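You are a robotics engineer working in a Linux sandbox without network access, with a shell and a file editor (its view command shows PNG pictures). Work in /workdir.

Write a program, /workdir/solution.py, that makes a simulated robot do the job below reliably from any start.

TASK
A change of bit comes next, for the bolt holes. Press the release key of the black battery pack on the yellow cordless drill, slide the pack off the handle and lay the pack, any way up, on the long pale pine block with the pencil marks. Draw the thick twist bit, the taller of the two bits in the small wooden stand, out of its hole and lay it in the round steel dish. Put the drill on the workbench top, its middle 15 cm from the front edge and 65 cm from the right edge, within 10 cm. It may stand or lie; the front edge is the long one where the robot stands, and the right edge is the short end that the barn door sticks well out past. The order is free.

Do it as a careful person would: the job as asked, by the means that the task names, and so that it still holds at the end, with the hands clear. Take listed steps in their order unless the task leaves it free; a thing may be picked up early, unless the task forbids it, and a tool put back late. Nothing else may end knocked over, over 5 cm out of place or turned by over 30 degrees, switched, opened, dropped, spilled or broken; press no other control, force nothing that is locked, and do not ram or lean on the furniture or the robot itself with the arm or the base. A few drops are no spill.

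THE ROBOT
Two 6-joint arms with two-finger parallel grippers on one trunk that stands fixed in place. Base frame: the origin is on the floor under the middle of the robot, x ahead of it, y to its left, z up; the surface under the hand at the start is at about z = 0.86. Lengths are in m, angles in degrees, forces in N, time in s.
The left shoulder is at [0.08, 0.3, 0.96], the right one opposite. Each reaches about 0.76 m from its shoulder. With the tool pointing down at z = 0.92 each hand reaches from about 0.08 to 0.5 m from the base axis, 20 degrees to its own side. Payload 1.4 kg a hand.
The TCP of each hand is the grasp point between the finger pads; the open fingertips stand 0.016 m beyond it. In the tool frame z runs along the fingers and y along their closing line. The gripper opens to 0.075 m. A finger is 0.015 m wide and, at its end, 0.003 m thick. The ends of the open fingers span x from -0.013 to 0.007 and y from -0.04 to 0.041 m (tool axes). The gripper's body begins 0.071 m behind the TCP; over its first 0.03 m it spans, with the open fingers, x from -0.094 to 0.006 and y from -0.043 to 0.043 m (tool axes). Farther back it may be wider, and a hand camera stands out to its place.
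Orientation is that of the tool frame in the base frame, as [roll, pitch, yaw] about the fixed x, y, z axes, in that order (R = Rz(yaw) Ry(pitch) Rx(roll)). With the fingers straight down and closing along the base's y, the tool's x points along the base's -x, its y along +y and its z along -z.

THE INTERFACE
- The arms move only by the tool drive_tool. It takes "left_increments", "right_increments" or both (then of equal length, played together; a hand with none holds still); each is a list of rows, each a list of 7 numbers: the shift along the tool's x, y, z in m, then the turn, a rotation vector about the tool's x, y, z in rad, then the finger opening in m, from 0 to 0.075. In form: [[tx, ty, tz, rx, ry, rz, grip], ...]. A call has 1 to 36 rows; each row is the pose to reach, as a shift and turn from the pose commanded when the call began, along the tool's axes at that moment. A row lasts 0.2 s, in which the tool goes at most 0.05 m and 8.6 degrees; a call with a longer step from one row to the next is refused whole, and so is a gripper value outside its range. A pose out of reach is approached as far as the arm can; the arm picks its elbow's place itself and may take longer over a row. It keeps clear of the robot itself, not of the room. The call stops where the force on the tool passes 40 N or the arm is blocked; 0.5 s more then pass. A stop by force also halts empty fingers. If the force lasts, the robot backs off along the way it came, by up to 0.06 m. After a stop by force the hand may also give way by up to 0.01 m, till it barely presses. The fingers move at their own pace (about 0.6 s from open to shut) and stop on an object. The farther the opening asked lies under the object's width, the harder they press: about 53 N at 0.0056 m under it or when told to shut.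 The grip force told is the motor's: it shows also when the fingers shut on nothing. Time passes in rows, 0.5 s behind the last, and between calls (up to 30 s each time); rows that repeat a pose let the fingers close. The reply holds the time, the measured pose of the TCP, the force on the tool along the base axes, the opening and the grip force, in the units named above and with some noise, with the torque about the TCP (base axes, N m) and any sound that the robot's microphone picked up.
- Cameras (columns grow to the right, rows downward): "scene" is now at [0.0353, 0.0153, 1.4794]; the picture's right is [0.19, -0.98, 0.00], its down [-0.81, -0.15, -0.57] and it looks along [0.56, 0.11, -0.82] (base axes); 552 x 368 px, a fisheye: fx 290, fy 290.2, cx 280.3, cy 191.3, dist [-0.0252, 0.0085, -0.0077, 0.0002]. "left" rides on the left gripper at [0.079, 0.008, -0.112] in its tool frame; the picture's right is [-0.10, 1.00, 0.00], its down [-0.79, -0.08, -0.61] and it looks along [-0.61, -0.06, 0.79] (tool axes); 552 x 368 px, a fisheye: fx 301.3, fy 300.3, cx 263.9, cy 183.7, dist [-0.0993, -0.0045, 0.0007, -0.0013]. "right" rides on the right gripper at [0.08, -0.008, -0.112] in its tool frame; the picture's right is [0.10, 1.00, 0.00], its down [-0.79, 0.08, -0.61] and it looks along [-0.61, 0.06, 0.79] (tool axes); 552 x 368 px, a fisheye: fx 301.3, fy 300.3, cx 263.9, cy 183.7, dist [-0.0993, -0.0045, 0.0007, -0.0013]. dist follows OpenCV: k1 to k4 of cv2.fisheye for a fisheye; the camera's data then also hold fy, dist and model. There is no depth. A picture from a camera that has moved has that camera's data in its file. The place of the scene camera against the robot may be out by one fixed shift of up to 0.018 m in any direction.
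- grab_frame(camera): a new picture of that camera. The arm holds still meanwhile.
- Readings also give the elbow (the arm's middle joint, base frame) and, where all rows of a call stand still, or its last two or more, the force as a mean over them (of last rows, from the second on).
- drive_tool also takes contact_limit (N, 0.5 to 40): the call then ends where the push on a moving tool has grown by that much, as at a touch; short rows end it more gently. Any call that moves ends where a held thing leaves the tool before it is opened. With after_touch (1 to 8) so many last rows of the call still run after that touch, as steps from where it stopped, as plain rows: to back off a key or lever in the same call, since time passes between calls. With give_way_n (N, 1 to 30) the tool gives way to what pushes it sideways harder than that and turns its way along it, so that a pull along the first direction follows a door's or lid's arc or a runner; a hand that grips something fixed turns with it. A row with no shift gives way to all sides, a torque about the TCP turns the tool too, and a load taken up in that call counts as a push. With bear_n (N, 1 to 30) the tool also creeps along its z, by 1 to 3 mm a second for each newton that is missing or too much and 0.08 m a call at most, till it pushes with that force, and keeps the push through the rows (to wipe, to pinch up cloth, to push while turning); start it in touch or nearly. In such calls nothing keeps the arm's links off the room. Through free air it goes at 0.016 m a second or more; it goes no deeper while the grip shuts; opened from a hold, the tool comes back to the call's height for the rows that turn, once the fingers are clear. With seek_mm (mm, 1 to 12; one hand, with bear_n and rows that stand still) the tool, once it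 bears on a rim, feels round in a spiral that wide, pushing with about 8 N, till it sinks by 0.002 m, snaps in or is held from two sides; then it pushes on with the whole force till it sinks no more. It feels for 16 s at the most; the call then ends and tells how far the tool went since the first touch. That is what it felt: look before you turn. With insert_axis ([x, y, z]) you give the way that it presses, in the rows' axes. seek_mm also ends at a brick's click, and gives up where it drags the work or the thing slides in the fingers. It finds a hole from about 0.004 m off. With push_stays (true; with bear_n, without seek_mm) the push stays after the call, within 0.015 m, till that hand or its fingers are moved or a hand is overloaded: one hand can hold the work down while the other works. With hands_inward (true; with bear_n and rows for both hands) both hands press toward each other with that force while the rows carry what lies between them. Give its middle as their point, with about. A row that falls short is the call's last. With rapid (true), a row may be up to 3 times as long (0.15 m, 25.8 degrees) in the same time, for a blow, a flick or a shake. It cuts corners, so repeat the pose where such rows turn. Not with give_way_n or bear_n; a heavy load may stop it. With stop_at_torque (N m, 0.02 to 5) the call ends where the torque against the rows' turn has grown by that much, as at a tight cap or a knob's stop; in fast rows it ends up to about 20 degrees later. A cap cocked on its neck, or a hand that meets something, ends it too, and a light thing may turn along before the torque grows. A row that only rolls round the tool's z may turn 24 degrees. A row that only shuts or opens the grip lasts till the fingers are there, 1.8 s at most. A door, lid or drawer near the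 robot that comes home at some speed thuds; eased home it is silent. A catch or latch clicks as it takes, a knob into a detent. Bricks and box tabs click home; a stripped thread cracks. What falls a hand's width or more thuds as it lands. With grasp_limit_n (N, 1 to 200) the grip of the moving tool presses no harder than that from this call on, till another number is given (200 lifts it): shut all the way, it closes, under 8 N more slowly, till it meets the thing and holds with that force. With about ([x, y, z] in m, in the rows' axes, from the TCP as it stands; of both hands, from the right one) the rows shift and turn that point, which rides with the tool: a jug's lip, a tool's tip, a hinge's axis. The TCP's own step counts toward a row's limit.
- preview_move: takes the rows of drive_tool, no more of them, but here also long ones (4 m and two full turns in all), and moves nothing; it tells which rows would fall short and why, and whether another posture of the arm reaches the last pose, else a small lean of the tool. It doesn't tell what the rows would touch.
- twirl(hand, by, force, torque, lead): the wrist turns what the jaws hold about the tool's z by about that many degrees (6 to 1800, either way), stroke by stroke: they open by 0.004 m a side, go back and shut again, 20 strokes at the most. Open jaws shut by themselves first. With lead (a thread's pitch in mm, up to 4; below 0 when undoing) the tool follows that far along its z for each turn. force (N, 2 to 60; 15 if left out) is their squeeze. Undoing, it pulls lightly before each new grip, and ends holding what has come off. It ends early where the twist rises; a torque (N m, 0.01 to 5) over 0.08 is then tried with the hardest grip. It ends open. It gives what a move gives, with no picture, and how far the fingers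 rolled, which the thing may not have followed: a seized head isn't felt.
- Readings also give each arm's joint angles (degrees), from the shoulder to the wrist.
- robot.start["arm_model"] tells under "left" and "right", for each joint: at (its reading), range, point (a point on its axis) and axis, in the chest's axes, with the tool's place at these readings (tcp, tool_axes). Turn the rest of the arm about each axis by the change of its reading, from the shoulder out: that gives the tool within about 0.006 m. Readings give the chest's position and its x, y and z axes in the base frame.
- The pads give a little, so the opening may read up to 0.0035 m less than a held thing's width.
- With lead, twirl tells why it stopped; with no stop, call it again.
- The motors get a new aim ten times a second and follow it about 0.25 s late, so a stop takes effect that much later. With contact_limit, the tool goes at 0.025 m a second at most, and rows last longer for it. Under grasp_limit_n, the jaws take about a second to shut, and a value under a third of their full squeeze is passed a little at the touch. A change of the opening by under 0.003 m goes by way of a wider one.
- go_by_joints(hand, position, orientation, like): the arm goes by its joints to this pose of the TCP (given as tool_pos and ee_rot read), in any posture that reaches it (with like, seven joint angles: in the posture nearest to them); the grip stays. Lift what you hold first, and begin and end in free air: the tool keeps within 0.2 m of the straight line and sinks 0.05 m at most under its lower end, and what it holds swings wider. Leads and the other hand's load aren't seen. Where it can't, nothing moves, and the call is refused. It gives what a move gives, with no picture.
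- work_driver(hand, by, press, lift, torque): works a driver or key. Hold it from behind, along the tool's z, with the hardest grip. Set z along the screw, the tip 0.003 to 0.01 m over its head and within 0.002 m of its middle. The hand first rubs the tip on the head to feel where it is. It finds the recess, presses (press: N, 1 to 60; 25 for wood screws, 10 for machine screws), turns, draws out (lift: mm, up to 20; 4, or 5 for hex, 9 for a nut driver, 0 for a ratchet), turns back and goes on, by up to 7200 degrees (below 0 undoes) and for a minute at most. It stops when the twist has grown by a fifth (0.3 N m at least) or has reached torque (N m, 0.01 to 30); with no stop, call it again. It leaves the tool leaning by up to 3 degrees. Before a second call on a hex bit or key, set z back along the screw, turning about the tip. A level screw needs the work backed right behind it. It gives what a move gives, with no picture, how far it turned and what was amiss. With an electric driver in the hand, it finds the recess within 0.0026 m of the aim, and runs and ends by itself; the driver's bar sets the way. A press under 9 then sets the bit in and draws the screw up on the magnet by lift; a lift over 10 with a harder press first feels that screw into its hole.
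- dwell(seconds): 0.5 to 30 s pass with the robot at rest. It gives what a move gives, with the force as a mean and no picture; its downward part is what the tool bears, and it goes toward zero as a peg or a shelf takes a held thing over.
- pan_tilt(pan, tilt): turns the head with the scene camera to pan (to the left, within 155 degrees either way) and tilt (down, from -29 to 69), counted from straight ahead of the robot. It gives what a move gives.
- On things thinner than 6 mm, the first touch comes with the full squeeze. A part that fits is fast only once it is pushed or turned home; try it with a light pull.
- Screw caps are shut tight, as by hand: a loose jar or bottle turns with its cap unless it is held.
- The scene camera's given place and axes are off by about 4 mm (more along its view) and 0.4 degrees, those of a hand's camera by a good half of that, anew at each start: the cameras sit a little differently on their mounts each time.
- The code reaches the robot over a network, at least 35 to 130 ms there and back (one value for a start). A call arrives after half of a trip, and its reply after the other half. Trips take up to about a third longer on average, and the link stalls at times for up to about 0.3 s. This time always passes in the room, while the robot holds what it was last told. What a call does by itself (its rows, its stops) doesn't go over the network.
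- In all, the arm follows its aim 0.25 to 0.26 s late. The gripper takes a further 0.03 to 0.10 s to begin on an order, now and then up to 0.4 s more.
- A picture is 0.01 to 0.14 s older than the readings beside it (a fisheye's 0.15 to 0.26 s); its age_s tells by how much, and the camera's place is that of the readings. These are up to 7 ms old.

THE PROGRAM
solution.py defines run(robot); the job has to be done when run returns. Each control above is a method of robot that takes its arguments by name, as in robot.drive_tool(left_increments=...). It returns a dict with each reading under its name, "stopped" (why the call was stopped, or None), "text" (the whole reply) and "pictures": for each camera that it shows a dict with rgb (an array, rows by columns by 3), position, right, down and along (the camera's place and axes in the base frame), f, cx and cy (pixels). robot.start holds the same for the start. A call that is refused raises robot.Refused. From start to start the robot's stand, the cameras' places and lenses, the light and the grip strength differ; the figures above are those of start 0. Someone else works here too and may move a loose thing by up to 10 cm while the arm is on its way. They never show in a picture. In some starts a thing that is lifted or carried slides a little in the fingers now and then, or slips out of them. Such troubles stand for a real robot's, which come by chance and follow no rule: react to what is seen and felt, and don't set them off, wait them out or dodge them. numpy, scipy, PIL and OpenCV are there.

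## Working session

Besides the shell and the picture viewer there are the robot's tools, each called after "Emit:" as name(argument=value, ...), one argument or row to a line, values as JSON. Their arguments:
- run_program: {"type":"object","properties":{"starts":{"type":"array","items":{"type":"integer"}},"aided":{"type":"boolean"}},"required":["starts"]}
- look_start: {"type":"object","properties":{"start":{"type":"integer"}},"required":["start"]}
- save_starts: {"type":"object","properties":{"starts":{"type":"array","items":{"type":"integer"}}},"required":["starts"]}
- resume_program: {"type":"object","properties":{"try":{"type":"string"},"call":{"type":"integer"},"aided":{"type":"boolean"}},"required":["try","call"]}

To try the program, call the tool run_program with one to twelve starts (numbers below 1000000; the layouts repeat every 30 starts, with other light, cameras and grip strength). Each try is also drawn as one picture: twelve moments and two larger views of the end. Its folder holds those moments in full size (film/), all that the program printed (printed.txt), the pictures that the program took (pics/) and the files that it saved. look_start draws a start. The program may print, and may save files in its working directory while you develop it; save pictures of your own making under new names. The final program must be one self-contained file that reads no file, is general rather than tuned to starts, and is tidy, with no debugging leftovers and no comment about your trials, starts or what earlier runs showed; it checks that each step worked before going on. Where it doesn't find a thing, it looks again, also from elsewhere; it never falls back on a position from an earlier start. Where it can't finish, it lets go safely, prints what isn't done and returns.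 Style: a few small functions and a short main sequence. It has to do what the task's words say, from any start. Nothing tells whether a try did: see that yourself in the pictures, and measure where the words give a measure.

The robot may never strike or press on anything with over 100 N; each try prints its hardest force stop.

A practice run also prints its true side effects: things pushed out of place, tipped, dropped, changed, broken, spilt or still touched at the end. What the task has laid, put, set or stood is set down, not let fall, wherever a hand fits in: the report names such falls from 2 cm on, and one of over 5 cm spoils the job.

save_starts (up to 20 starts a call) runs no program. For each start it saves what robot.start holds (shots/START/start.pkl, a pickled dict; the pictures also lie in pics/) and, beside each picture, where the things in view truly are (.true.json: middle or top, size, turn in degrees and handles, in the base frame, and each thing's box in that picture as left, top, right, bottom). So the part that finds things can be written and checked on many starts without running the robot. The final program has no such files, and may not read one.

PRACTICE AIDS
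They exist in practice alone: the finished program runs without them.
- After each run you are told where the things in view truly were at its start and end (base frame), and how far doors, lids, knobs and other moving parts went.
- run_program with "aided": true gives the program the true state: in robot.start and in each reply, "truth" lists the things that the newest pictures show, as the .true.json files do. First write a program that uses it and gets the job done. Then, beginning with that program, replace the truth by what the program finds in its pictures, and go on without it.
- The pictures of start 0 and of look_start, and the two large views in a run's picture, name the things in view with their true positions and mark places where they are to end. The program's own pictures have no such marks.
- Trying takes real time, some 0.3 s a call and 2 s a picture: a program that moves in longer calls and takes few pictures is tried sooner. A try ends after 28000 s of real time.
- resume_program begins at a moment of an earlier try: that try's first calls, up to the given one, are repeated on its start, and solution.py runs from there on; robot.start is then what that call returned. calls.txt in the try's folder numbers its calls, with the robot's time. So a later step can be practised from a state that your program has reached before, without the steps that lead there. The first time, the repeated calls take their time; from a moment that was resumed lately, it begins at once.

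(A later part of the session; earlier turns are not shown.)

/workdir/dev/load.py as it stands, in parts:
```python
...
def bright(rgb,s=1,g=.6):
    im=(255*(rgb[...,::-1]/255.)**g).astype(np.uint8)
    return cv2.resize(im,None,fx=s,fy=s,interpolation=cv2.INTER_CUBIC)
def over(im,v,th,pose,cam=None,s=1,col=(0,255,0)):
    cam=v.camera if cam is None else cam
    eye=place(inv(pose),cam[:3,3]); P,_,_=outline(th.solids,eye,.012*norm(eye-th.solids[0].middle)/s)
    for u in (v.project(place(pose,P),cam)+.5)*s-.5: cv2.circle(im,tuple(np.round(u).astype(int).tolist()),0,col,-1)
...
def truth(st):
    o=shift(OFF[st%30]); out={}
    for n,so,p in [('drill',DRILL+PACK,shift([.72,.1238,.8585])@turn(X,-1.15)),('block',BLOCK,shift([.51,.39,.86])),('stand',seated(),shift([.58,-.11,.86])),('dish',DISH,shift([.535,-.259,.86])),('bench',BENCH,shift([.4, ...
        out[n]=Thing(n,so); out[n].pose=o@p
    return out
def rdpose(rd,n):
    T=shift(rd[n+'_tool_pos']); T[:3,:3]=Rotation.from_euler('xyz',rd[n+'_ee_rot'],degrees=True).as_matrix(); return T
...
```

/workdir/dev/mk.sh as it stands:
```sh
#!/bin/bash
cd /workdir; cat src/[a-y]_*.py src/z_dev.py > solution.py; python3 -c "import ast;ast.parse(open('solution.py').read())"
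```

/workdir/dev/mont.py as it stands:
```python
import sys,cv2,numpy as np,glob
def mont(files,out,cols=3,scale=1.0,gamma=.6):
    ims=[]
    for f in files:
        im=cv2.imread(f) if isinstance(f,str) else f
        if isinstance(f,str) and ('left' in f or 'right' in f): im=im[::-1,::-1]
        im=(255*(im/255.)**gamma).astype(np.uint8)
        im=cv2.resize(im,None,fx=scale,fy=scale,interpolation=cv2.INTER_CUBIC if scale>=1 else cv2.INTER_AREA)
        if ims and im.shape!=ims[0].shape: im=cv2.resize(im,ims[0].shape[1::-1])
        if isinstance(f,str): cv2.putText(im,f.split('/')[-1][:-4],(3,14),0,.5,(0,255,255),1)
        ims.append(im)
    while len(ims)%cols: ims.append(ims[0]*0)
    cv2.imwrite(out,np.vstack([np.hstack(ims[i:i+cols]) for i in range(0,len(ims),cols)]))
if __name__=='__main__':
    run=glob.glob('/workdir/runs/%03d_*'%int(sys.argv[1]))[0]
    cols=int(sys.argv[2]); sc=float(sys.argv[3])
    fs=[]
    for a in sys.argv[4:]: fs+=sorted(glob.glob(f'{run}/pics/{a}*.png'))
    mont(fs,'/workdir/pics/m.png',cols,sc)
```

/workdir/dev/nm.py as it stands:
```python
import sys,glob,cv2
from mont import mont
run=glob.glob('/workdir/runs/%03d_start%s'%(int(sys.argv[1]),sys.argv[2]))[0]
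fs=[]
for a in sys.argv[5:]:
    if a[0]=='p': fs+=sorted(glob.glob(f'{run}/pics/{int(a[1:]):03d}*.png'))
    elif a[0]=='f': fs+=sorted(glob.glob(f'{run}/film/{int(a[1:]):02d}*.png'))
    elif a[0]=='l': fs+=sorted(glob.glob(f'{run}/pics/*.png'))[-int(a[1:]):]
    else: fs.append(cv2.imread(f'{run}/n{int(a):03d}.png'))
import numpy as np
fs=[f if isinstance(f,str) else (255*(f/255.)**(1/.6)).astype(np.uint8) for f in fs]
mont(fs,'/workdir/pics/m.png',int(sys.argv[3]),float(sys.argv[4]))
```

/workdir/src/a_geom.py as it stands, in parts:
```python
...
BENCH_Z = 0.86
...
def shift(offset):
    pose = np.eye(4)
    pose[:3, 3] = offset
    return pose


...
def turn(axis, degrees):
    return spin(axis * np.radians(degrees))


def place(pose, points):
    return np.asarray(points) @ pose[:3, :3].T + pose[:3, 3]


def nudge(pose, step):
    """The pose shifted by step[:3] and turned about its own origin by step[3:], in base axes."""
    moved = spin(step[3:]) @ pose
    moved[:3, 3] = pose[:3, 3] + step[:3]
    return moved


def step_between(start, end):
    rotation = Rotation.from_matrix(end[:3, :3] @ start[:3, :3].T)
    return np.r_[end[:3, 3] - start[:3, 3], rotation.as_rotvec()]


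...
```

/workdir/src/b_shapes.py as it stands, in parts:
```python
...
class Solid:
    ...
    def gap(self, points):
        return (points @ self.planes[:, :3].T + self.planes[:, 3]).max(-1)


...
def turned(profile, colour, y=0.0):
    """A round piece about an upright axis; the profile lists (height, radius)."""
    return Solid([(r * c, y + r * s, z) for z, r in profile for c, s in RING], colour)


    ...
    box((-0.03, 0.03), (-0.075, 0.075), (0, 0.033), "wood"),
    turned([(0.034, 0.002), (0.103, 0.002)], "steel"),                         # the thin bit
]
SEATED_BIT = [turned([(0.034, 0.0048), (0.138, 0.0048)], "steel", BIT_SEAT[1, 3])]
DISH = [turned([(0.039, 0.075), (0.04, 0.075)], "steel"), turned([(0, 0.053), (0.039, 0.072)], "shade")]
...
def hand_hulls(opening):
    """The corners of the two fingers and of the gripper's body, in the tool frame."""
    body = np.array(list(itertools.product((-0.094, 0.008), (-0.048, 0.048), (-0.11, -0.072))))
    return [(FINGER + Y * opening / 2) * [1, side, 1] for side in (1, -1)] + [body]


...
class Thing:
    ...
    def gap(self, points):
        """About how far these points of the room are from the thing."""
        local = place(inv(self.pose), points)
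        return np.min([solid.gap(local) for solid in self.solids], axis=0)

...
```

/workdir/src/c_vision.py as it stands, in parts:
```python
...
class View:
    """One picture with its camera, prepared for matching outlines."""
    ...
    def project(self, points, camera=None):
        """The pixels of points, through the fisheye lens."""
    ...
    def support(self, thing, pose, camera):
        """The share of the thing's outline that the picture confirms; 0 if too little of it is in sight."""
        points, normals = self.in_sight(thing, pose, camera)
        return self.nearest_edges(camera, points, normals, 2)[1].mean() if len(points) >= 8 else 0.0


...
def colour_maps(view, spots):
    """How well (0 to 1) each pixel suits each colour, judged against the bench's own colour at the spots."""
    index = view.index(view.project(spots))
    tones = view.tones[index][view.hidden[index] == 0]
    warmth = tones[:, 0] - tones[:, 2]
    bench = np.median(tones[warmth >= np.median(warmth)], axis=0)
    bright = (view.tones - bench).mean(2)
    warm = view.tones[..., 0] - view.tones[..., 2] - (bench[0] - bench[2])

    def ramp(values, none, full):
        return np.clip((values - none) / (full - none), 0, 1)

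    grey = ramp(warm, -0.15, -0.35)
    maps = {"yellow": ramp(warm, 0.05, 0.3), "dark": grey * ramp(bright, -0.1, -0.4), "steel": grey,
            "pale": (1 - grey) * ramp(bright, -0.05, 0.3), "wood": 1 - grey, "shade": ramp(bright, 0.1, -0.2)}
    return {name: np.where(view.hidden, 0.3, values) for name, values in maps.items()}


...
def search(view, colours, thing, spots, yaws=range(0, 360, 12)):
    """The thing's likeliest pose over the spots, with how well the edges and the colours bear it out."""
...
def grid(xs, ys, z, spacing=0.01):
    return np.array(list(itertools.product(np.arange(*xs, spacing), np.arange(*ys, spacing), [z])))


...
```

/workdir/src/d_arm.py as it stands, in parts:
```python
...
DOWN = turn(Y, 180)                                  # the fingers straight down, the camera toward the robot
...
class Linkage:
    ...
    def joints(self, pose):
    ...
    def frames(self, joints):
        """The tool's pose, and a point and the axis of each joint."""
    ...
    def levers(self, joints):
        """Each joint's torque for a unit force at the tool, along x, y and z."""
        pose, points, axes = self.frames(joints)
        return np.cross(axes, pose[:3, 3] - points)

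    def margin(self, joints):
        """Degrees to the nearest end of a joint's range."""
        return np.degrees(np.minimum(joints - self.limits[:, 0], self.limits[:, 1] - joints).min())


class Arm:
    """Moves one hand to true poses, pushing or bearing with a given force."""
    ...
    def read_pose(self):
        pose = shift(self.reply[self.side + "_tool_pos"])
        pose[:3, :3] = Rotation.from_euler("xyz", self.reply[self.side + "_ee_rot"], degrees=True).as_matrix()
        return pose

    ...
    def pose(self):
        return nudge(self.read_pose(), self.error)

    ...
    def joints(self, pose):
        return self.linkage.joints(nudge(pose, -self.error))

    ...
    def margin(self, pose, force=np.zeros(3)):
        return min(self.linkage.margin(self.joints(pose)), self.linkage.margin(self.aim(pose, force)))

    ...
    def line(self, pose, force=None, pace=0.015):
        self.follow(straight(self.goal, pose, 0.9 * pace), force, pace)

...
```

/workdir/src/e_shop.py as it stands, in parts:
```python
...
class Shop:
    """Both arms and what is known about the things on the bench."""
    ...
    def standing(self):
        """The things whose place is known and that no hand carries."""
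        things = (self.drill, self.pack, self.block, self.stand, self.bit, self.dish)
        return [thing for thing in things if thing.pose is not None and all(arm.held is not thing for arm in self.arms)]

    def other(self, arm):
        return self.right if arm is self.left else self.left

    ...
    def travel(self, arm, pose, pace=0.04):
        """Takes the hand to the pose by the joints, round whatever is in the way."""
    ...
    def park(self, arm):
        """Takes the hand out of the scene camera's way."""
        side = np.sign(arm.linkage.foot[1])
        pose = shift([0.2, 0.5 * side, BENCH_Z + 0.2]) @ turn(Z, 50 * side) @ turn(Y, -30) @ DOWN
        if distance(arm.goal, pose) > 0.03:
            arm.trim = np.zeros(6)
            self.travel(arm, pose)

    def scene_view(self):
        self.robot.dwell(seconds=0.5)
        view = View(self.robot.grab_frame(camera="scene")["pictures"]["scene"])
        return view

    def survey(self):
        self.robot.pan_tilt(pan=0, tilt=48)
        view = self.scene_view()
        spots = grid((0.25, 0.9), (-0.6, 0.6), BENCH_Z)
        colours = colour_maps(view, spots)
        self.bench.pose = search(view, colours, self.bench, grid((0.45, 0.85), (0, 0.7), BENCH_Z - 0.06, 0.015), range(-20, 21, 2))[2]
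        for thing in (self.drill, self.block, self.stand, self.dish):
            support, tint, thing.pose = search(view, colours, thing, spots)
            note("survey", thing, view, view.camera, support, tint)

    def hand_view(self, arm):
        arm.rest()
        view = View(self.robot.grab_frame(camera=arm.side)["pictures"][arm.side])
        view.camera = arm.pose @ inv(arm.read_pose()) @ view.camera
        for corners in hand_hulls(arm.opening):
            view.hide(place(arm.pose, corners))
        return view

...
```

View /workdir/pics/m.png

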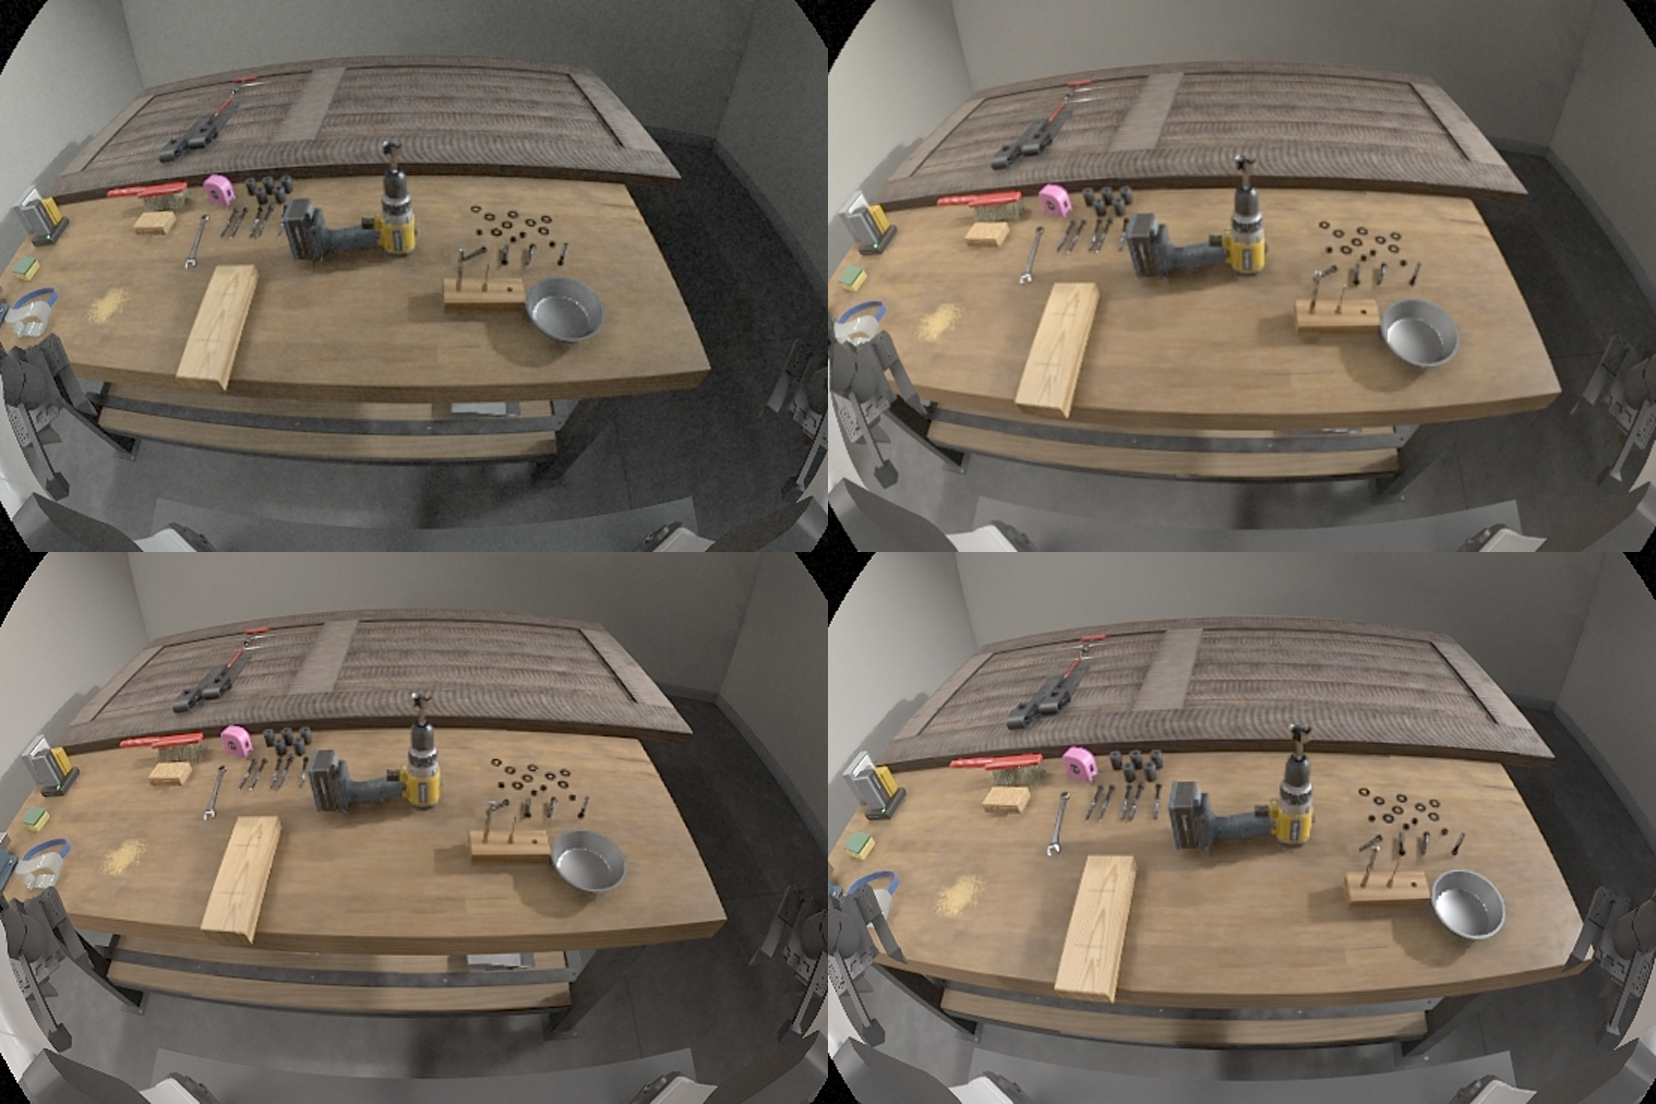

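```bash
cd /workdir; python3 - <<'E'
import re
p='src/c_vision.py'; s=open(p).read()
s=s.replace('''    grey = ramp(warm, -0.15, -0.35)
''','''    grey = ramp(warm, -0.15, -0.35)
    nearby = cv2.medianBlur(np.uint8(np.clip(100 + 100 * bright, 0, 255)), 51) / 100 - 1
''').replace('''"pale": (1 - grey) * ramp(bright, -0.05, 0.3)''','''"pale": (1 - grey) * ramp(bright - nearby, 0, 0.25)''')
open(p,'w').write(s)
p='src/b_shapes.py'; s=open(p).read()
s=s.replace('''# the thin bit
''','''# the thin bit
    turned([(0.034, 0.006), (0.0345, 0.006)], "shade", -0.048),                # the empty hole
''')
open(p,'w').write(s)
E
cd dev; cat > t13.py <<'E'
from load import *
d=pickle.load(open('../shots/0/start.pkl','rb'))
class R: start=d
s=Shop(R); ims=[]
for st in (0,1,2,8):
  for k in (0,1):
    v=View(pickle.load(open(f'../runs/007_start{st}/log.pkl','rb'))[k]['pictures']['scene']); T=truth(st)
    spots = grid((0.25, 0.9), (-0.6, 0.6), BENCH_Z); col=colour_maps(v,spots)
    t=time.time(); a,b,p=search(v,col,s.stand,spots); print(st,k,round(a,2),round(b,2),step_between(T['stand'].pose,p).round(3),round(time.time()-t,1), round(v.support(s.stand,p@turn(Z,180),v.camera),2))
    if k==0:
        im=bright(v.picture['rgb'],4,1); over(im,v,s.stand,p,s=4); u=(v.project(T['stand'].pose[:3,3])*4).astype(int)
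        ims.append(im[u[1]-200:u[1]+100,u[0]-200:u[0]+200])
mont(ims,'/workdir/pics/m.png',4,1)
E
python3 t13.py
```

```text
0 0 0.52 0.53 [-0.003 -0.006  0.     0.     0.     0.008] 3.7 0.42
0 1 0.53 0.51 [-0.005 -0.005  0.     0.     0.     0.021] 2.9 0.39
1 0 0.38 0.75 [-0.271  0.142  0.     0.     0.     3.137] 2.1 0.37
1 1 0.34 0.78 [-0.273  0.122  0.     0.     0.     3.136] 2.6 0.33
2 0 0.59 0.54 [-0.003 -0.006  0.     0.     0.    -0.   ] 3.7 0.47
2 1 0.56 0.45 [-0.003 -0.008  0.     0.     0.     0.008] 2.6 0.42
8 0 0.54 0.48 [-0.004  0.013  0.     0.     0.    -0.002] 1.9 0.45
8 1 0.55 0.56 [-0.001  0.013  0.     0.     0.    -0.002] 1.8 0.43
```

View /workdir/pics/m.png

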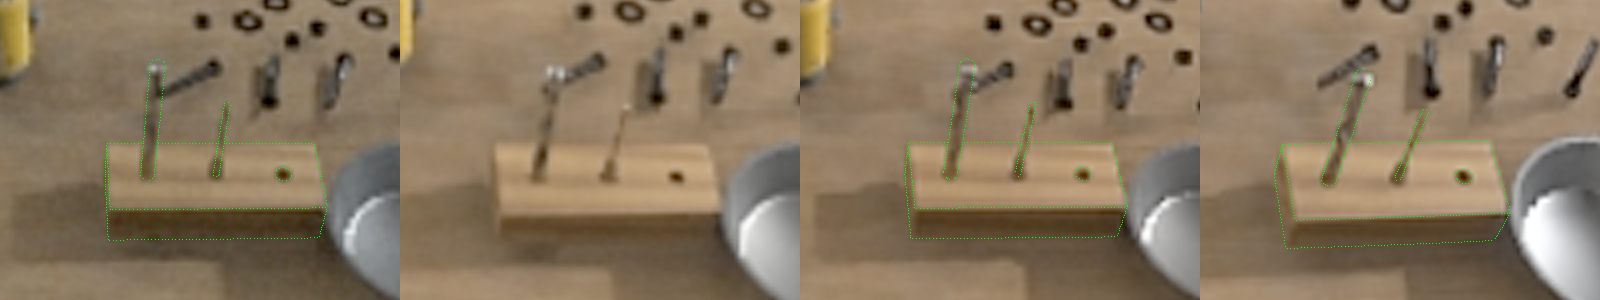

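```bash
cd /workdir; python3 - <<'E'
p='src/e_shop.py'; s=open(p).read()
s=s.replace('''        for thing in (self.drill, self.block, self.stand, self.dish):
            support, tint, thing.pose = search(view, colours, thing, spots)
''','''        spots = place(self.bench.pose, grid((0.03, 0.5), (0.03, 1.2), 0))
        for thing in (self.drill, self.block, self.dish, self.stand):
            free = np.min([np.ones(len(spots))] + [other.gap(spots + 0.02 * Z) for other in self.standing()], axis=0) > 0.02
            support, tint, thing.pose = search(view, colours, thing, spots[free])
''')
open(p,'w').write(s)
E
dev/mk.sh
```

```text
(no output)
```

Emit:
run_program(
  starts=[0],
  aided=true,
)

```text
start 0: the program ran to its end; ended at 72 s after 40 calls; force stops 0; side effects: drill is still touched; picture: runs/008_start0/film.png
truly, at the start (base frame, m): cordless drill middle [0.72, 0.125, 0.918], turned -180.0 degrees; black battery pack middle [0.72, 0.249, 0.924], turned -180.0 degrees; pine test block middle [0.51, 0.39, 0.879], turned -90.0 degrees; 3/8 inch twist bit middle [0.58, -0.062, 0.933], turned 180.0 degrees; steel parts dish middle [0.535, -0.259, 0.88], turned 180.0 degrees; workbench top top [0.695, 0.39, 0.86], turned -180.0 degrees; bit stand middle [0.58, -0.11, 0.877], turned -90.0 degrees; 1/8 inch pilot bit middle [0.58, -0.11, 0.915], turned 180.0 degrees; hex bolt middle [0.682, -0.288, 0.888], turned -163.0 degrees; hex bolt middle [0.702, -0.223, 0.866], turned -109.0 degrees; hex bolt middle [0.703, -0.171, 0.866], turned 83.0 degrees; hex bolt middle [0.702, -0.104, 0.866], turned -143.0 degrees; hex nut middle [0.751, -0.194, 0.864], turned -134.0 degrees; flat washer middle [0.778, -0.161, 0.861],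 turned -125.0 degrees; hex nut middle [0.774, -0.122, 0.864], turned -111.0 degrees; flat washer middle [0.804, -0.189, 0.861], turned -136.0 degrees
truly, at the end (base frame, m): cordless drill middle [0.713, 0.133, 0.918], turned 176.0 degrees; black battery pack middle [0.723, 0.257, 0.924], turned 176.0 degrees; pine test block middle [0.51, 0.39, 0.879], turned -90.0 degrees; 3/8 inch twist bit middle [0.58, -0.062, 0.933], turned 180.0 degrees; steel parts dish middle [0.535, -0.259, 0.88], turned 180.0 degrees; drill trigger middle [0.713, 0.121, 0.935], slid to -0.0 (shut 0.0, open 0.009); drill direction switch middle [0.706, 0.098, 0.923], slid to 0.005 (shut -0.005, open 0.005); drill clutch collar middle [0.708, 0.062, 0.992], turned to -0.0 degrees (shut 0.0, open 240.0); chuck sleeve middle [0.709, 0.063, 1.031], turned to -0.0 degrees (shut 0.0, open 180.0); 35 mm Forstner bit middle [0.709, 0.064, 1.074], turned 176.0 degrees; lag screw middle [0.818, 0.378, 0.866], turned -90.0 degrees; hex bolt middle [0.702, -0.104, 0.866], turned -143.0 degrees; lag screw middle [0.818, 0.401, 0.866], turned -85.0 degrees; track spacer middle [0.905, 0.358, 0.88], turned 180.0 degrees; bit stand middle [0.58, -0.11, 0.877], turned -90.0 degrees; track spacer middle [0.95, 0.35, 0.88], turned 180.0 degrees
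truly, parts that move: black battery pack release key turns from 0 (shut) to 9 (open) degrees: -0 at the start, -0 to -0 on the way, -0 at the end; drill trigger slides from 0 (shut) to 9 (open) mm: -0 at the start, -0 to -0 on the way, -0 at the end; drill direction switch slides from -5 (shut) to 5 (open) mm: 5 at the start, 5 to 5 on the way, 5 at the end; drill clutch collar turns from 0 (shut) to 240 (open) degrees: 0 at the start, 0 to 0 on the way, -0 at the end; drill chuck turns from 0 (shut) to 360 (open) degrees: 0 at the start, 0 to 0 on the way, 0 at the end; chuck sleeve turns from 0 (shut) to 180 (open) degrees: 0 at the start, 0 to 0 on the way, -0 at the end; drill gear slider slides from 0 (shut) to 12 (open) mm: -0 at the start, -0 to -0 on the way, -0 at the end
File "solution.py", line 567, in line
    self.follow(straight(self.goal, pose, 0.9 * pace), force, pace)
    ~~~~~~~~~~~^^^^^^^^^^^^^^^^^^^^^^^^^^^^^^^^^^^^^^^^^^^^^^^^^^^^
  File "solution.py", line 564, in follow
    self.drive([self.linkage.frames(joints)[0] for joints in aims], pace)
    ~~~~~~~~~~^^^^^^^^^^^^^^^^^^^^^^^^^^^^^^^^^^^^^^^^^^^^^^^^^^^^^^^^^^^
  File "solution.py", line 556, in drive
    raise Trouble(f"the {self.side} hand stopped: {why}")
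<run_path>.Trouble: the left hand stopped: stopped in row 4 (left hand): the arm was blocked; the commanded pose is now the measured one
```

```bash
cd /workdir; head -50 runs/008_start0/trace.txt | cut -c1-230; cd dev; python3 nm.py 8 0 3 1 4 5 6 7 l1 f11; ls ../runs/008_start0/film
```

```text
#1 t1 l [0.305 0.299 0.952] e[-1 0 -3][0 1 0] f[0 0 0] F[-4 0 -3] o74.9 D[720 125 918 -180 1] P[720 249 924 -180 1] blk[510 390 879 -90 0] B[580 -62 933 180 0] dish[535 -259 880 180 0] st[580 -110 877 -90 0]
#2 t6 l [0.199 0.498 1.056] e[-1 -2 -4][-1 1 0] f[0 0 0] F[0 0 -1] o74.9
#3 t8 r [0.393 -0.303 0.949] e[-1 0 -6][0 1 0] f[0 0 0] F[0 0 -2] o74.9
#4 t12 r [0.2 -0.501 1.059] e[0 -1 -1][0 0 0] f[0 0 0] F[2 -2 3] o74.9
[1] survey drill [0.717 0.12  0.859] [-1.  0. -1.] 0.39 0.63
[2] survey pine block [0.499 0.385 0.86 ] [  -0.   -0. -179.] 0.73 0.80
[3] survey dish [ 0.532 -0.262  0.86 ] [  0.   0. -61.] 0.60 0.89
[4] survey bit stand [ 0.578 -0.116  0.86 ] [0. 0. 1.] 0.51 0.55
target [0.54462557 0.07796343 0.86      ]
handle -11.557827485081244 [[0.12, -0.71, 0.7, 0.0], [-0.98, 0.0, 0.17, 0.02], [-0.12, -0.71, -0.7, 0.04]]
#8 t31 l [0.638 0.123 0.976] e[-3 1 1][0 1 0] f[0 0 0] F[-7 2 -1] o65.9
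[5] sight drill [0.72  0.12  0.859] [-1. -0.  1.] 0.45 [-10  -7   9][-1.8  0.4 -1.4]
#11 t36 l [0.682 0.128 0.935] e[-3 -2 3][0 0 0] f[0 0 0] F[-7 2 0] o65.9
#12 t36 l [0.686 0.13 0.934] e[1 0 1][0 0 0] f[0 0 0] F[-5 2 0] o65.9
[6] sight drill [0.721 0.124 0.859] [-1. -0.  1.] 0.38 [-2 -1 -3][ 0.3 -1.5 -0.8]
#15 t40 l [0.693 0.136 0.932] e[3 0 3][0 -1 0] f[0 0 0] F[4 -1 1] o65.9
#16 t43 l [0.72 0.142 0.908] e[-1 -2 10][0 -1 0] f[0 0 0] F[2 -2 5] o66.2 D[722 125 918 178 1] P[726 249 924 178 1]
#17 t44 l [0.721 0.141 0.907] e[0 -2 10][0 -1 0] f[0 0 0] F[-6 0 4] o66.2
#18 t45 l [0.724 0.141 0.906] e[3 -2 8][0 -2 0] f[0 0 0] F[-9 1 4] o66.6 P[729 249 924 177 1]
#19 t46 l [0.725 0.141 0.906] e[4 -2 8][0 -1 0] f[0 0 0] F[-1 -2 5] o66.2 D[724 125 918 176 1] P[731 249 924 176 1]
[7] sight drill [0.721 0.124 0.859] [-1.  0. -3.] 0.33 [0 0 0][ 1.  -1.3  1.2]
at grasp [  2.  -2.   8.  18. -47.  72.]
#22 t51 l [0.723 0.141 0.899] e[2 -2 1][-1 0 -1] f[0 0 0] F[1 -2 5] o47.2 D[727 126 918 174 1] P[739 249 924 174 1]
#25 t53 l [0.723 0.142 0.9 ] e[3 -2 2][-1 -1 -1] f[0 0 2] F[-5 -2 2] o47.2
lift 0.0023570056656880833 [0.         0.         1.44082016]
#26 t55 l [0.723 0.142 0.9 ] e[2 -2 0][-1 0 0] f[0 0 3] F[0 -2 0] o46.8
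lift 0.0023570056656880833 [0.         0.         3.15176044]
#27 t56 l [0.723 0.142 0.901] e[3 -2 1][-1 -1 0] f[0 0 5] F[-1 -2 -1] o46.8
lift 0.0029570056656881283 [0.         0.         4.79426312]
#28 t57 l [0.723 0.142 0.901] e[3 -2 0][-1 -1 0] f[0 0 7] F[-2 -2 -2] o46.8
lift 0.003457005665688073 [0.         0.         6.44862975]
#29 t58 l [0.723 0.142 0.902] e[2 -2 0][-1 -1 0] f[0 0 8] F[-4 0 -3] o46.8 D[725 126 918 174 1] P[737 250 924 174 1]
lift 0.003657005665688162 [0.         0.         8.13765289]
#30 t59 l [0.722 0.142 0.902] e[1 -1 1][-1 -1 0] f[0 0 10] F[2 -2 -3] o46.4
lift 0.004557005665688063 [0.         0.         9.74696425]
#31 t60 l [0.72 0.143 0.903] e[0 0 1][-1 0 0] f[0 0 11] F[10 -4 -3] o46.4 D[723 128 918 174 1] P[735 251 924 174 1]
lift 0.005157005665688108 [ 0.         0.        11.3914245]
#32 t62 l [0.72 0.143 0.903] e[-1 0 0][-1 0 0] f[0 0 13] F[7 -2 -3] o46.4
lift 0.004757005665688152 [ 0.          0.         13.15088008]
#33 t63 l [0.718 0.145 0.904] e[-2 1 1][-1 1 1] f[0 0 15] F[6 -3 -5] o46.1 D[721 129 918 175 1] P[732 253 924 175 1]
lift 0.005657005665688164 [ 0.          0.         14.76130835]
#34 t64 l [0.718 0.145 0.903] e[-2 1 0][-1 1 1] f[0 0 16] F[2 -2 -6] o46.1
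lift 0.005457005665688075 [ 0.          0.         16.49872645]
#35 t65 l [0.716 0.146 0.904] e[-5 3 1][-2 1 1] f[0 0 18] F[0 0 -9] o46.1 D[718 131 918 175 1] P[729 254 924 175 1]
lift 0.006257005665688098 [ 0.          0.         18.12151521]
#36 t66 l [0.715 0.146 0.904] e[-5 3 0][-1 1 2] f[0 0 20] F[-4 0 -9] o46.1
lift 0.005957005665688131 [ 0.          0.         19.87178381]
#37 t68 l [0.713 0.147 0.905] e[-7 4 1][-2 1 2] f[0 0 22] F[4 -2 -9] o46.1 D[716 132 918 175 1] P[726 256 924 175 1]
lift 0.006957005665688132 [ 0.         0.        21.4725994]
#38 t69 l [0.713 0.147 0.905] e[-8 4 0][-2 1 2] f[0 0 23] F[-1 -1 -8] o46.1
00_0s.png
01_6s.png
02_12s.png
03_15s.png
04_31s.png
05_36s.png
06_43s.png
07_51s.png
08_57s.png
09_63s.png
10_69s.png
11_72s.png
```

View /workdir/pics/m.png

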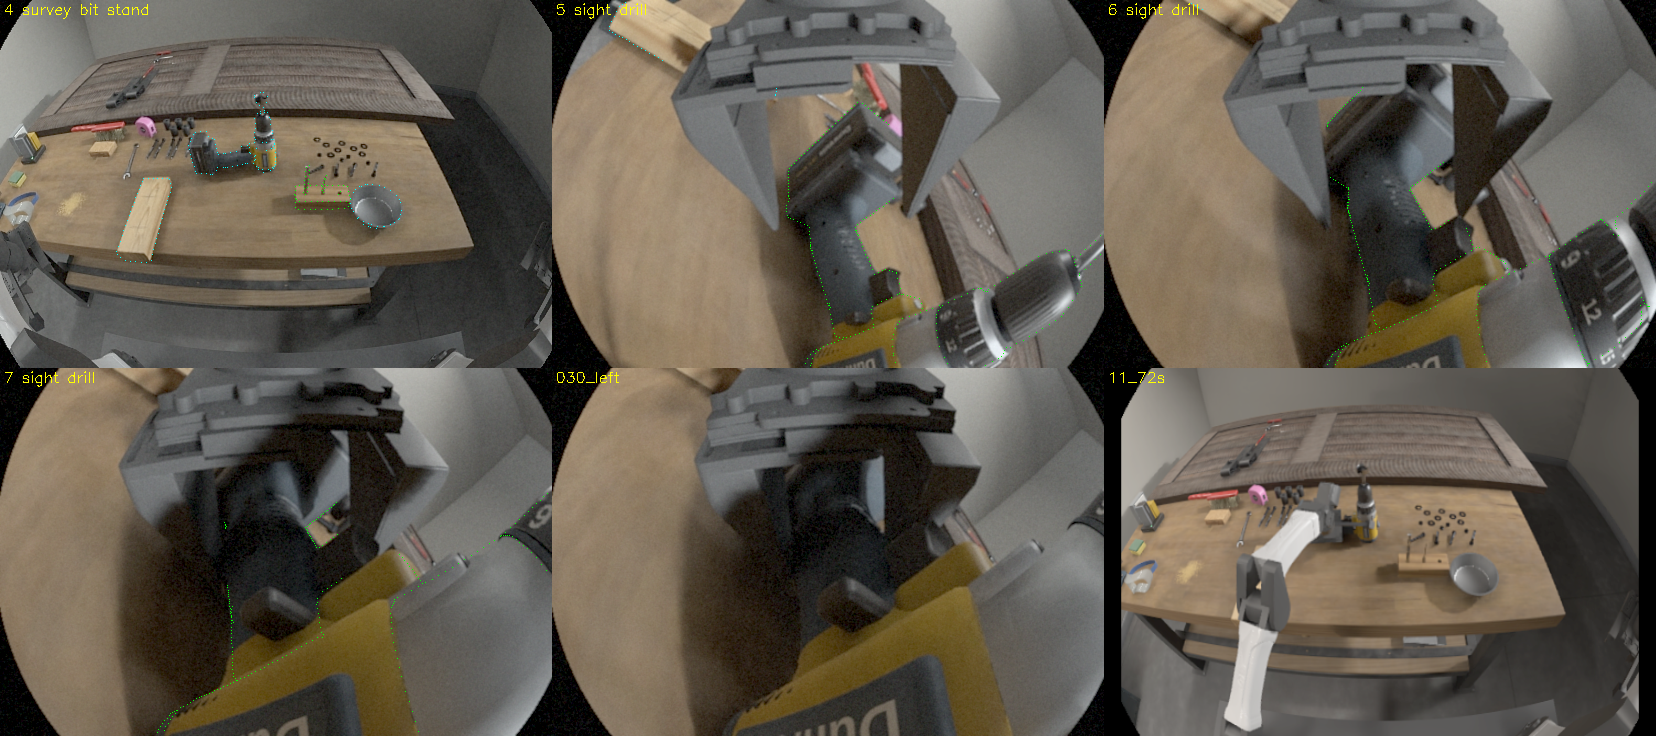

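```bash
cd /workdir/dev; cat > j1.py <<'E'
from load import *
np.set_printoptions(precision=1,suppress=True,linewidth=200)
L=pickle.load(open(glob.glob('../runs/%03d_start%s/log.pkl'%(int(sys.argv[1]),sys.argv[2]))[0],'rb'))
side=sys.argv[3]; lo,hi=int(sys.argv[4]),int(sys.argv[5])
class R: start=L[0]
a=Arm(R,side); cmd=a.command
for e in L[1:]:
    if e.get('call')=='drive_tool' and side+'_increments' in e['kw']:
        row=e['kw'][side+'_increments'][-1]; cmd=cmd@nudge(np.eye(4),np.array(row[:6])); a.reply=r=e['rep']
        if lo<=e['n']<=hi:
            qc=a.linkage.joints(cmd); q=a.linkage.joints(a.read_pose()); P,pts,ax=a.linkage.frames(q)
            tau=a.linkage.levers(q)@np.array(r[side+'_ft_force'])+ax@np.array(r[side+'_torque'])
            print(e['n'],'q',np.degrees(q).round(),'dq',np.degrees(qc-q),'tau',-tau,'lead',(1000*(cmd-a.read_pose())[:3,3]).round(),'F',r[side+'_ft_force'],r[side+'_torque'])
        if r['stopped'] or 'out of reach' in r['text']: cmd=a.read_pose()
E
python3 j1.py 8 0 left 15 45; sed -n 51,60p ../runs/008_start0/trace.txt | cut -c1-400
```

```text
15 q [ -16.   58.   31.   50.   23. -104.] dq [ 0.2  0.1  0.7 -0.4 -0.2  0. ] tau [-0.   0.9  1.2  0.9  0.   0.1] lead [-1.  2. -6.] F [4.1, -0.9, 1.3] [0.02, 0.06, -0.03]
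16 q [ -15.   73.    7.   59.   22. -103.] dq [ 0.4  0.8  1.8 -1.8 -0.3  0. ] tau [ 1.1  3.1  2.2  1.1 -0.   0.2] lead [  1.   4. -18.] F [1.9, -2.4, 4.7] [0.22, 0.08, 0.21]
17 q [ -15.   75.    4.   61.   22. -103.] dq [ 0.6 -0.7  5.8 -4.5 -0.8 -0.1] tau [ 0.8  2.1  0.8 -0.4 -0.1 -0. ] lead [  2.   5. -21.] F [-5.8, -0.2, 3.6] [0.17, -0.03, 0.19]
18 q [ -15.   71.   12.   54.   22. -102.] dq [ 0.9  1.6  1.3 -0.4 -1.3 -0.6] tau [ 0.5  2.3  0.4 -0.9 -0.5 -0.3] lead [ -2.   7. -27.] F [-9.3, 1.0, 4.2] [0.44, -0.11, 0.25]
19 q [ -14.   74.    6.   58.   22. -102.] dq [ 1.   0.4  4.3 -1.2 -1.4 -1. ] tau [ 1.1  3.1  1.9  0.6 -0.3 -0.1] lead [ -5.   9. -33.] F [-0.8, -1.7, 4.9] [0.52, 0.01, 0.19]
22 q [ -14.   74.    7.   58.   21. -103.] dq [ 0.7  0.3  3.8 -1.4 -0.3 -0.7] tau [ 1.1  2.9  1.7  0.5 -0.1 -0.1] lead [ -4.   9. -26.] F [0.7, -2.0, 5.0] [0.4, 0.43, 0.15]
25 q [ -14.   73.   10.   56.   21. -102.] dq [ 0.7  0.8  0.4  0.1 -0.4 -1.1] tau [ 1.6  0.7 -0.2 -0.8  0.1 -0.2] lead [  0.   8. -12.] F [-4.6, -1.7, 2.1] [0.31, 0.41, 0.22]
26 q [ -14.   75.    5.   59.   21. -103.] dq [ 0.7 -1.2  3.8 -2.3 -0.1 -1. ] tau [ 1.2 -0.1 -0.1 -0.2  0.1 -0.3] lead [ 2.  8. -6.] F [0.5, -1.8, 0.3] [0.36, 0.3, -0.06]
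27 q [ -14.   74.    7.   58.   21. -103.] dq [ 0.7 -1.5  2.6 -1.9 -0.1 -1.3] tau [ 1.1 -0.8 -0.7 -0.6 -0.  -0.3] lead [4. 8. 5.] F [-0.8, -1.7, -0.6] [0.39, 0.3, 0.15]
28 q [ -14.   74.    8.   58.   21. -103.] dq [ 0.7 -1.6  1.6 -1.5  0.1 -1.5] tau [ 1.3 -1.4 -1.1 -0.7  0.  -0.4] lead [ 5.  8. 12.] F [-1.6, -1.7, -1.5] [0.41, 0.2, 0.09]
29 q [ -14.   73.    8.   58.   21. -103.] dq [ 0.8 -1.9  1.  -1.7  0.2 -1.5] tau [ 0.9 -2.5 -2.  -1.4  0.  -0.4] lead [ 7.  9. 20.] F [-4.2, -0.5, -3.2] [0.28, 0.07, 0.03]
30 q [ -14.   72.   10.   57.   21. -103.] dq [ 0.7 -1.8 -0.4 -1.5  0.4 -1.8] tau [ 1.1 -2.3 -1.3 -0.4  0.2 -0.3] lead [10.  8. 30.] F [1.5, -2.0, -3.3] [0.28, 0.11, 0.01]
31 q [ -14.   73.    7.   59.   21. -104.] dq [ 0.7 -3.   1.8 -3.6  0.7 -1.6] tau [ 1.2 -1.8 -0.2  0.9  0.2 -0.1] lead [12.  8. 34.] F [9.8, -4.2, -2.9] [0.4, 0.42, 0.12]
32 q [ -14.   73.    8.   59.   21. -104.] dq [ 0.7 -3.   0.8 -3.1  0.8 -1.7] tau [ 0.3 -1.9 -0.6  0.4 -0.1 -0.2] lead [12.  8. 40.] F [6.7, -2.0, -3.0] [0.36, 0.26, 0.04]
33 q [ -14.   73.    8.   60.   21. -104.] dq [ 0.6 -4.2  1.6 -5.3  0.9 -1.5] tau [ 0.9 -3.4 -1.6  0.   0.1 -0.2] lead [17.  7. 55.] F [6.3, -2.8, -5.2] [0.36, 0.29, 0.07]
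34 q [ -14.   73.    8.   60.   21. -104.] dq [ 0.6 -4.4  1.4 -4.9  1.  -1.8] tau [ 1.2 -4.2 -2.5 -0.8  0.2 -0.3] lead [17.  7. 57.] F [1.6, -2.2, -6.4] [0.22, 0.05, 0.07]
35 q [ -14.   72.    9.   60.   21. -105.] dq [ 0.6 -4.5  0.3 -6.1  1.2 -1.4] tau [ 0.3 -5.6 -3.4 -1.3  0.1 -0.3] lead [21.  6. 70.] F [-0.2, -0.4, -8.6] [0.1, -0.15, 0.0]
36 q [ -14.   71.   11.   59.   22. -105.] dq [ 0.6 -3.6 -1.7 -4.5  1.1 -1.7] tau [ 0.6 -6.3 -4.4 -2.3  0.1 -0.5] lead [21.  6. 70.] F [-4.4, -0.1, -9.0] [0.19, 0.04, 0.1]
37 q [ -14.   71.   10.   61.   21. -105.] dq [ 0.6 -5.1 -0.4 -7.   1.3 -1.7] tau [ 1.  -5.4 -2.8 -0.4  0.3 -0.2] lead [25.  5. 87.] F [4.1, -2.5, -8.8] [0.17, -0.22, 0.03]
38 q [ -14.   70.   13.   59.   22. -106.] dq [ 0.6 -3.2 -3.6 -4.2  1.4 -1.8] tau [ 1.  -5.5 -3.5 -1.5  0.3 -0.3] lead [23.  6. 78.] F [-1.4, -1.1, -8.2] [0.04, -0.01, -0.02]
39 q [ -14.   69.   16.   58.   21. -105.] dq [ 0.6 -2.5 -6.7 -4.   1.7 -2.1] tau [-0.7 -1.6 -1.7 -1.3 -0.2 -0.3] lead [29.  6. 94.] F [-6.1, 2.5, -2.2] [-0.01, -0.23, -0.08]
lift 0.006657005665688165 [ 0.        0.       23.225309]
#39 t71 l [0.709 0.148 0.901] e[-12 5 -3][-1 2 2] f[0 0 25] F[-6 2 -2] o46.1 D[713 133 918 176 1] P[723 257 924 176 1] !stopped in row 4 (left hand): the arm was blocked; the commanded pose is now the measured one ['stops so far: 1', 'stopped in row 4 (left hand): the arm was blocked; the commanded pose is now the measured one']
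! ['stops so far: 1']
Traceback (most recent call last):
  File "solution.py", line 861, in run
    try: _run(_Spy(robot))
         ~~~~^^^^^^^^^^^^^
  File "solution.py", line 790, in run
    arm.strain(Z, 0.015)
    ~~~~~~~~~~^^^^^^^^^^
```

```bash
cd /workdir; cp src/f_task.py dev/f_task_v1.py; cat >> src/f_task.py <<'E'


def run(robot):
    shop = Shop(robot)
    for arm in shop.arms:
        arm.line(shift(0.07 * Z) @ arm.goal, pace=0.03)
        shop.park(arm)
    arm = shop.left
    robot.pan_tilt(pan=20, tilt=45)
    for roll, opening in ((0, 0.075), (90, 0.075), (-90, 0.075), (45, 0.05), (90, 0.0)):
        arm.grip = opening
        pose = shift([0.33, 0.03, 1.25]) @ turn(Z, -55) @ turn(Y, -85) @ DOWN @ turn(Z, roll)
        print('M', arm.margin(pose))
        shop.travel(arm, pose)
        shop.scene_view()
        shop.hand_view(arm)
E
dev/mk.sh; cd dev; python3 - <<'E'
from load import *
d=pickle.load(open('../shots/0/start.pkl','rb'))
class R: start=d
s=Shop(R); a=s.left
print(np.degrees(a.linkage.limits).round(), a.linkage.lengths, a.linkage.wrist, a.linkage.foot)
for roll in (0,90,-90):
    pose = shift([0.33, 0.03, 1.25]) @ turn(Z, -55) @ turn(Y, -85) @ DOWN @ turn(Z, roll); print(np.degrees(a.joints(pose)).round(),a.margin(pose))
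E
```

```text
[[-148.  173.]
 [ -88.  118.]
 [   8.  161.]
 [ -74.  102.]
 [ -88.   88.]
 [-118.  118.]] [0.02000025 0.26395278 0.25224296 0.07403559] [-4.40188234e-02 -9.05253330e-05 -1.66324814e-01] [0.0602 0.3    0.9599]
[-38. -22.  86.  31. -17.   2.] 66.47410474623038
[-49. -28. 100.  23.  -6.  91.] 27.47450664509379
[-27. -22.  97.  21. -28. -87.] 30.614757299185783
```

Emit:
run_program(
  starts=[0],
  aided=true,
)

```text
start 0: the program ran to its end; ended at 52 s after 30 calls; force stops 0; side effects: none; picture: runs/009_start0/film.png
truly, at the start (base frame, m): cordless drill middle [0.72, 0.125, 0.918], turned -180.0 degrees; black battery pack middle [0.72, 0.249, 0.924], turned -180.0 degrees; pine test block middle [0.51, 0.39, 0.879], turned -90.0 degrees; 3/8 inch twist bit middle [0.58, -0.062, 0.933], turned 180.0 degrees; steel parts dish middle [0.535, -0.259, 0.88], turned 180.0 degrees; workbench top top [0.695, 0.39, 0.86], turned -180.0 degrees; bit stand middle [0.58, -0.11, 0.877], turned -90.0 degrees; 1/8 inch pilot bit middle [0.58, -0.11, 0.915], turned 180.0 degrees; hex bolt middle [0.682, -0.288, 0.888], turned -163.0 degrees; hex bolt middle [0.702, -0.223, 0.866], turned -109.0 degrees; hex bolt middle [0.703, -0.171, 0.866], turned 83.0 degrees; hex bolt middle [0.702, -0.104, 0.866], turned -143.0 degrees; hex nut middle [0.751, -0.194, 0.864], turned -134.0 degrees; flat washer middle [0.778, -0.161, 0.861], turned -125.0 degrees; hex nut middle [0.774, -0.122, 0.864], turned -111.0 degrees; flat washer middle [0.804, -0.189, 0.861], turned -136.0 degrees
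truly, at the end (base frame, m): cordless drill middle [0.72, 0.125, 0.918], turned -180.0 degrees; black battery pack middle [0.72, 0.249, 0.924], turned -180.0 degrees; 3/8 inch twist bit middle [0.58, -0.062, 0.933], turned 180.0 degrees; steel parts dish middle [0.535, -0.259, 0.88], turned 180.0 degrees; 35 mm Forstner bit middle [0.72, 0.055, 1.074], turned -180.0 degrees
truly, parts that move: black battery pack release key turns from 0 (shut) to 9 (open) degrees: -0 at the start, -0 to -0 on the way, -0 at the end
M 66.47410474623038
M 27.47450664509379
M 30.614757299185783
M 63.651959780317405
M 27.47450664509379
```

```bash
cd /workdir/dev; cat > t14.py <<'E'
from load import *
L=pickle.load(open('../runs/009_start0/log.pkl','rb')); ims=[]
for e in L[1:]:
    if e.get('call')=='dwell': rd=e['rep']
    if e.get('call')=='grab_frame' and 'scene' in e['rep']['pictures']:
        v=View(e['rep']['pictures']['scene']); M=rdpose(rd,'left'); s=3
        im=bright(v.picture['rgb'],s,1)
        for h in hand_hulls(rd['left_opening']):
            u=(v.project(place(M,h))+.5)*s-.5
            cv2.polylines(im,[cv2.convexHull(u.round().astype(np.int32))],True,(0,255,0),1)
        u=((v.project(place(M,[-.02,0,-.07]))+.5)*s).astype(int)
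        ims.append(cv2.getRectSubPix(im,(540,600),(float(u[0]),float(u[1]))))
mont(ims,'/workdir/pics/m.png',3,1)
E
python3 t14.py
```

```text
(no output)
```

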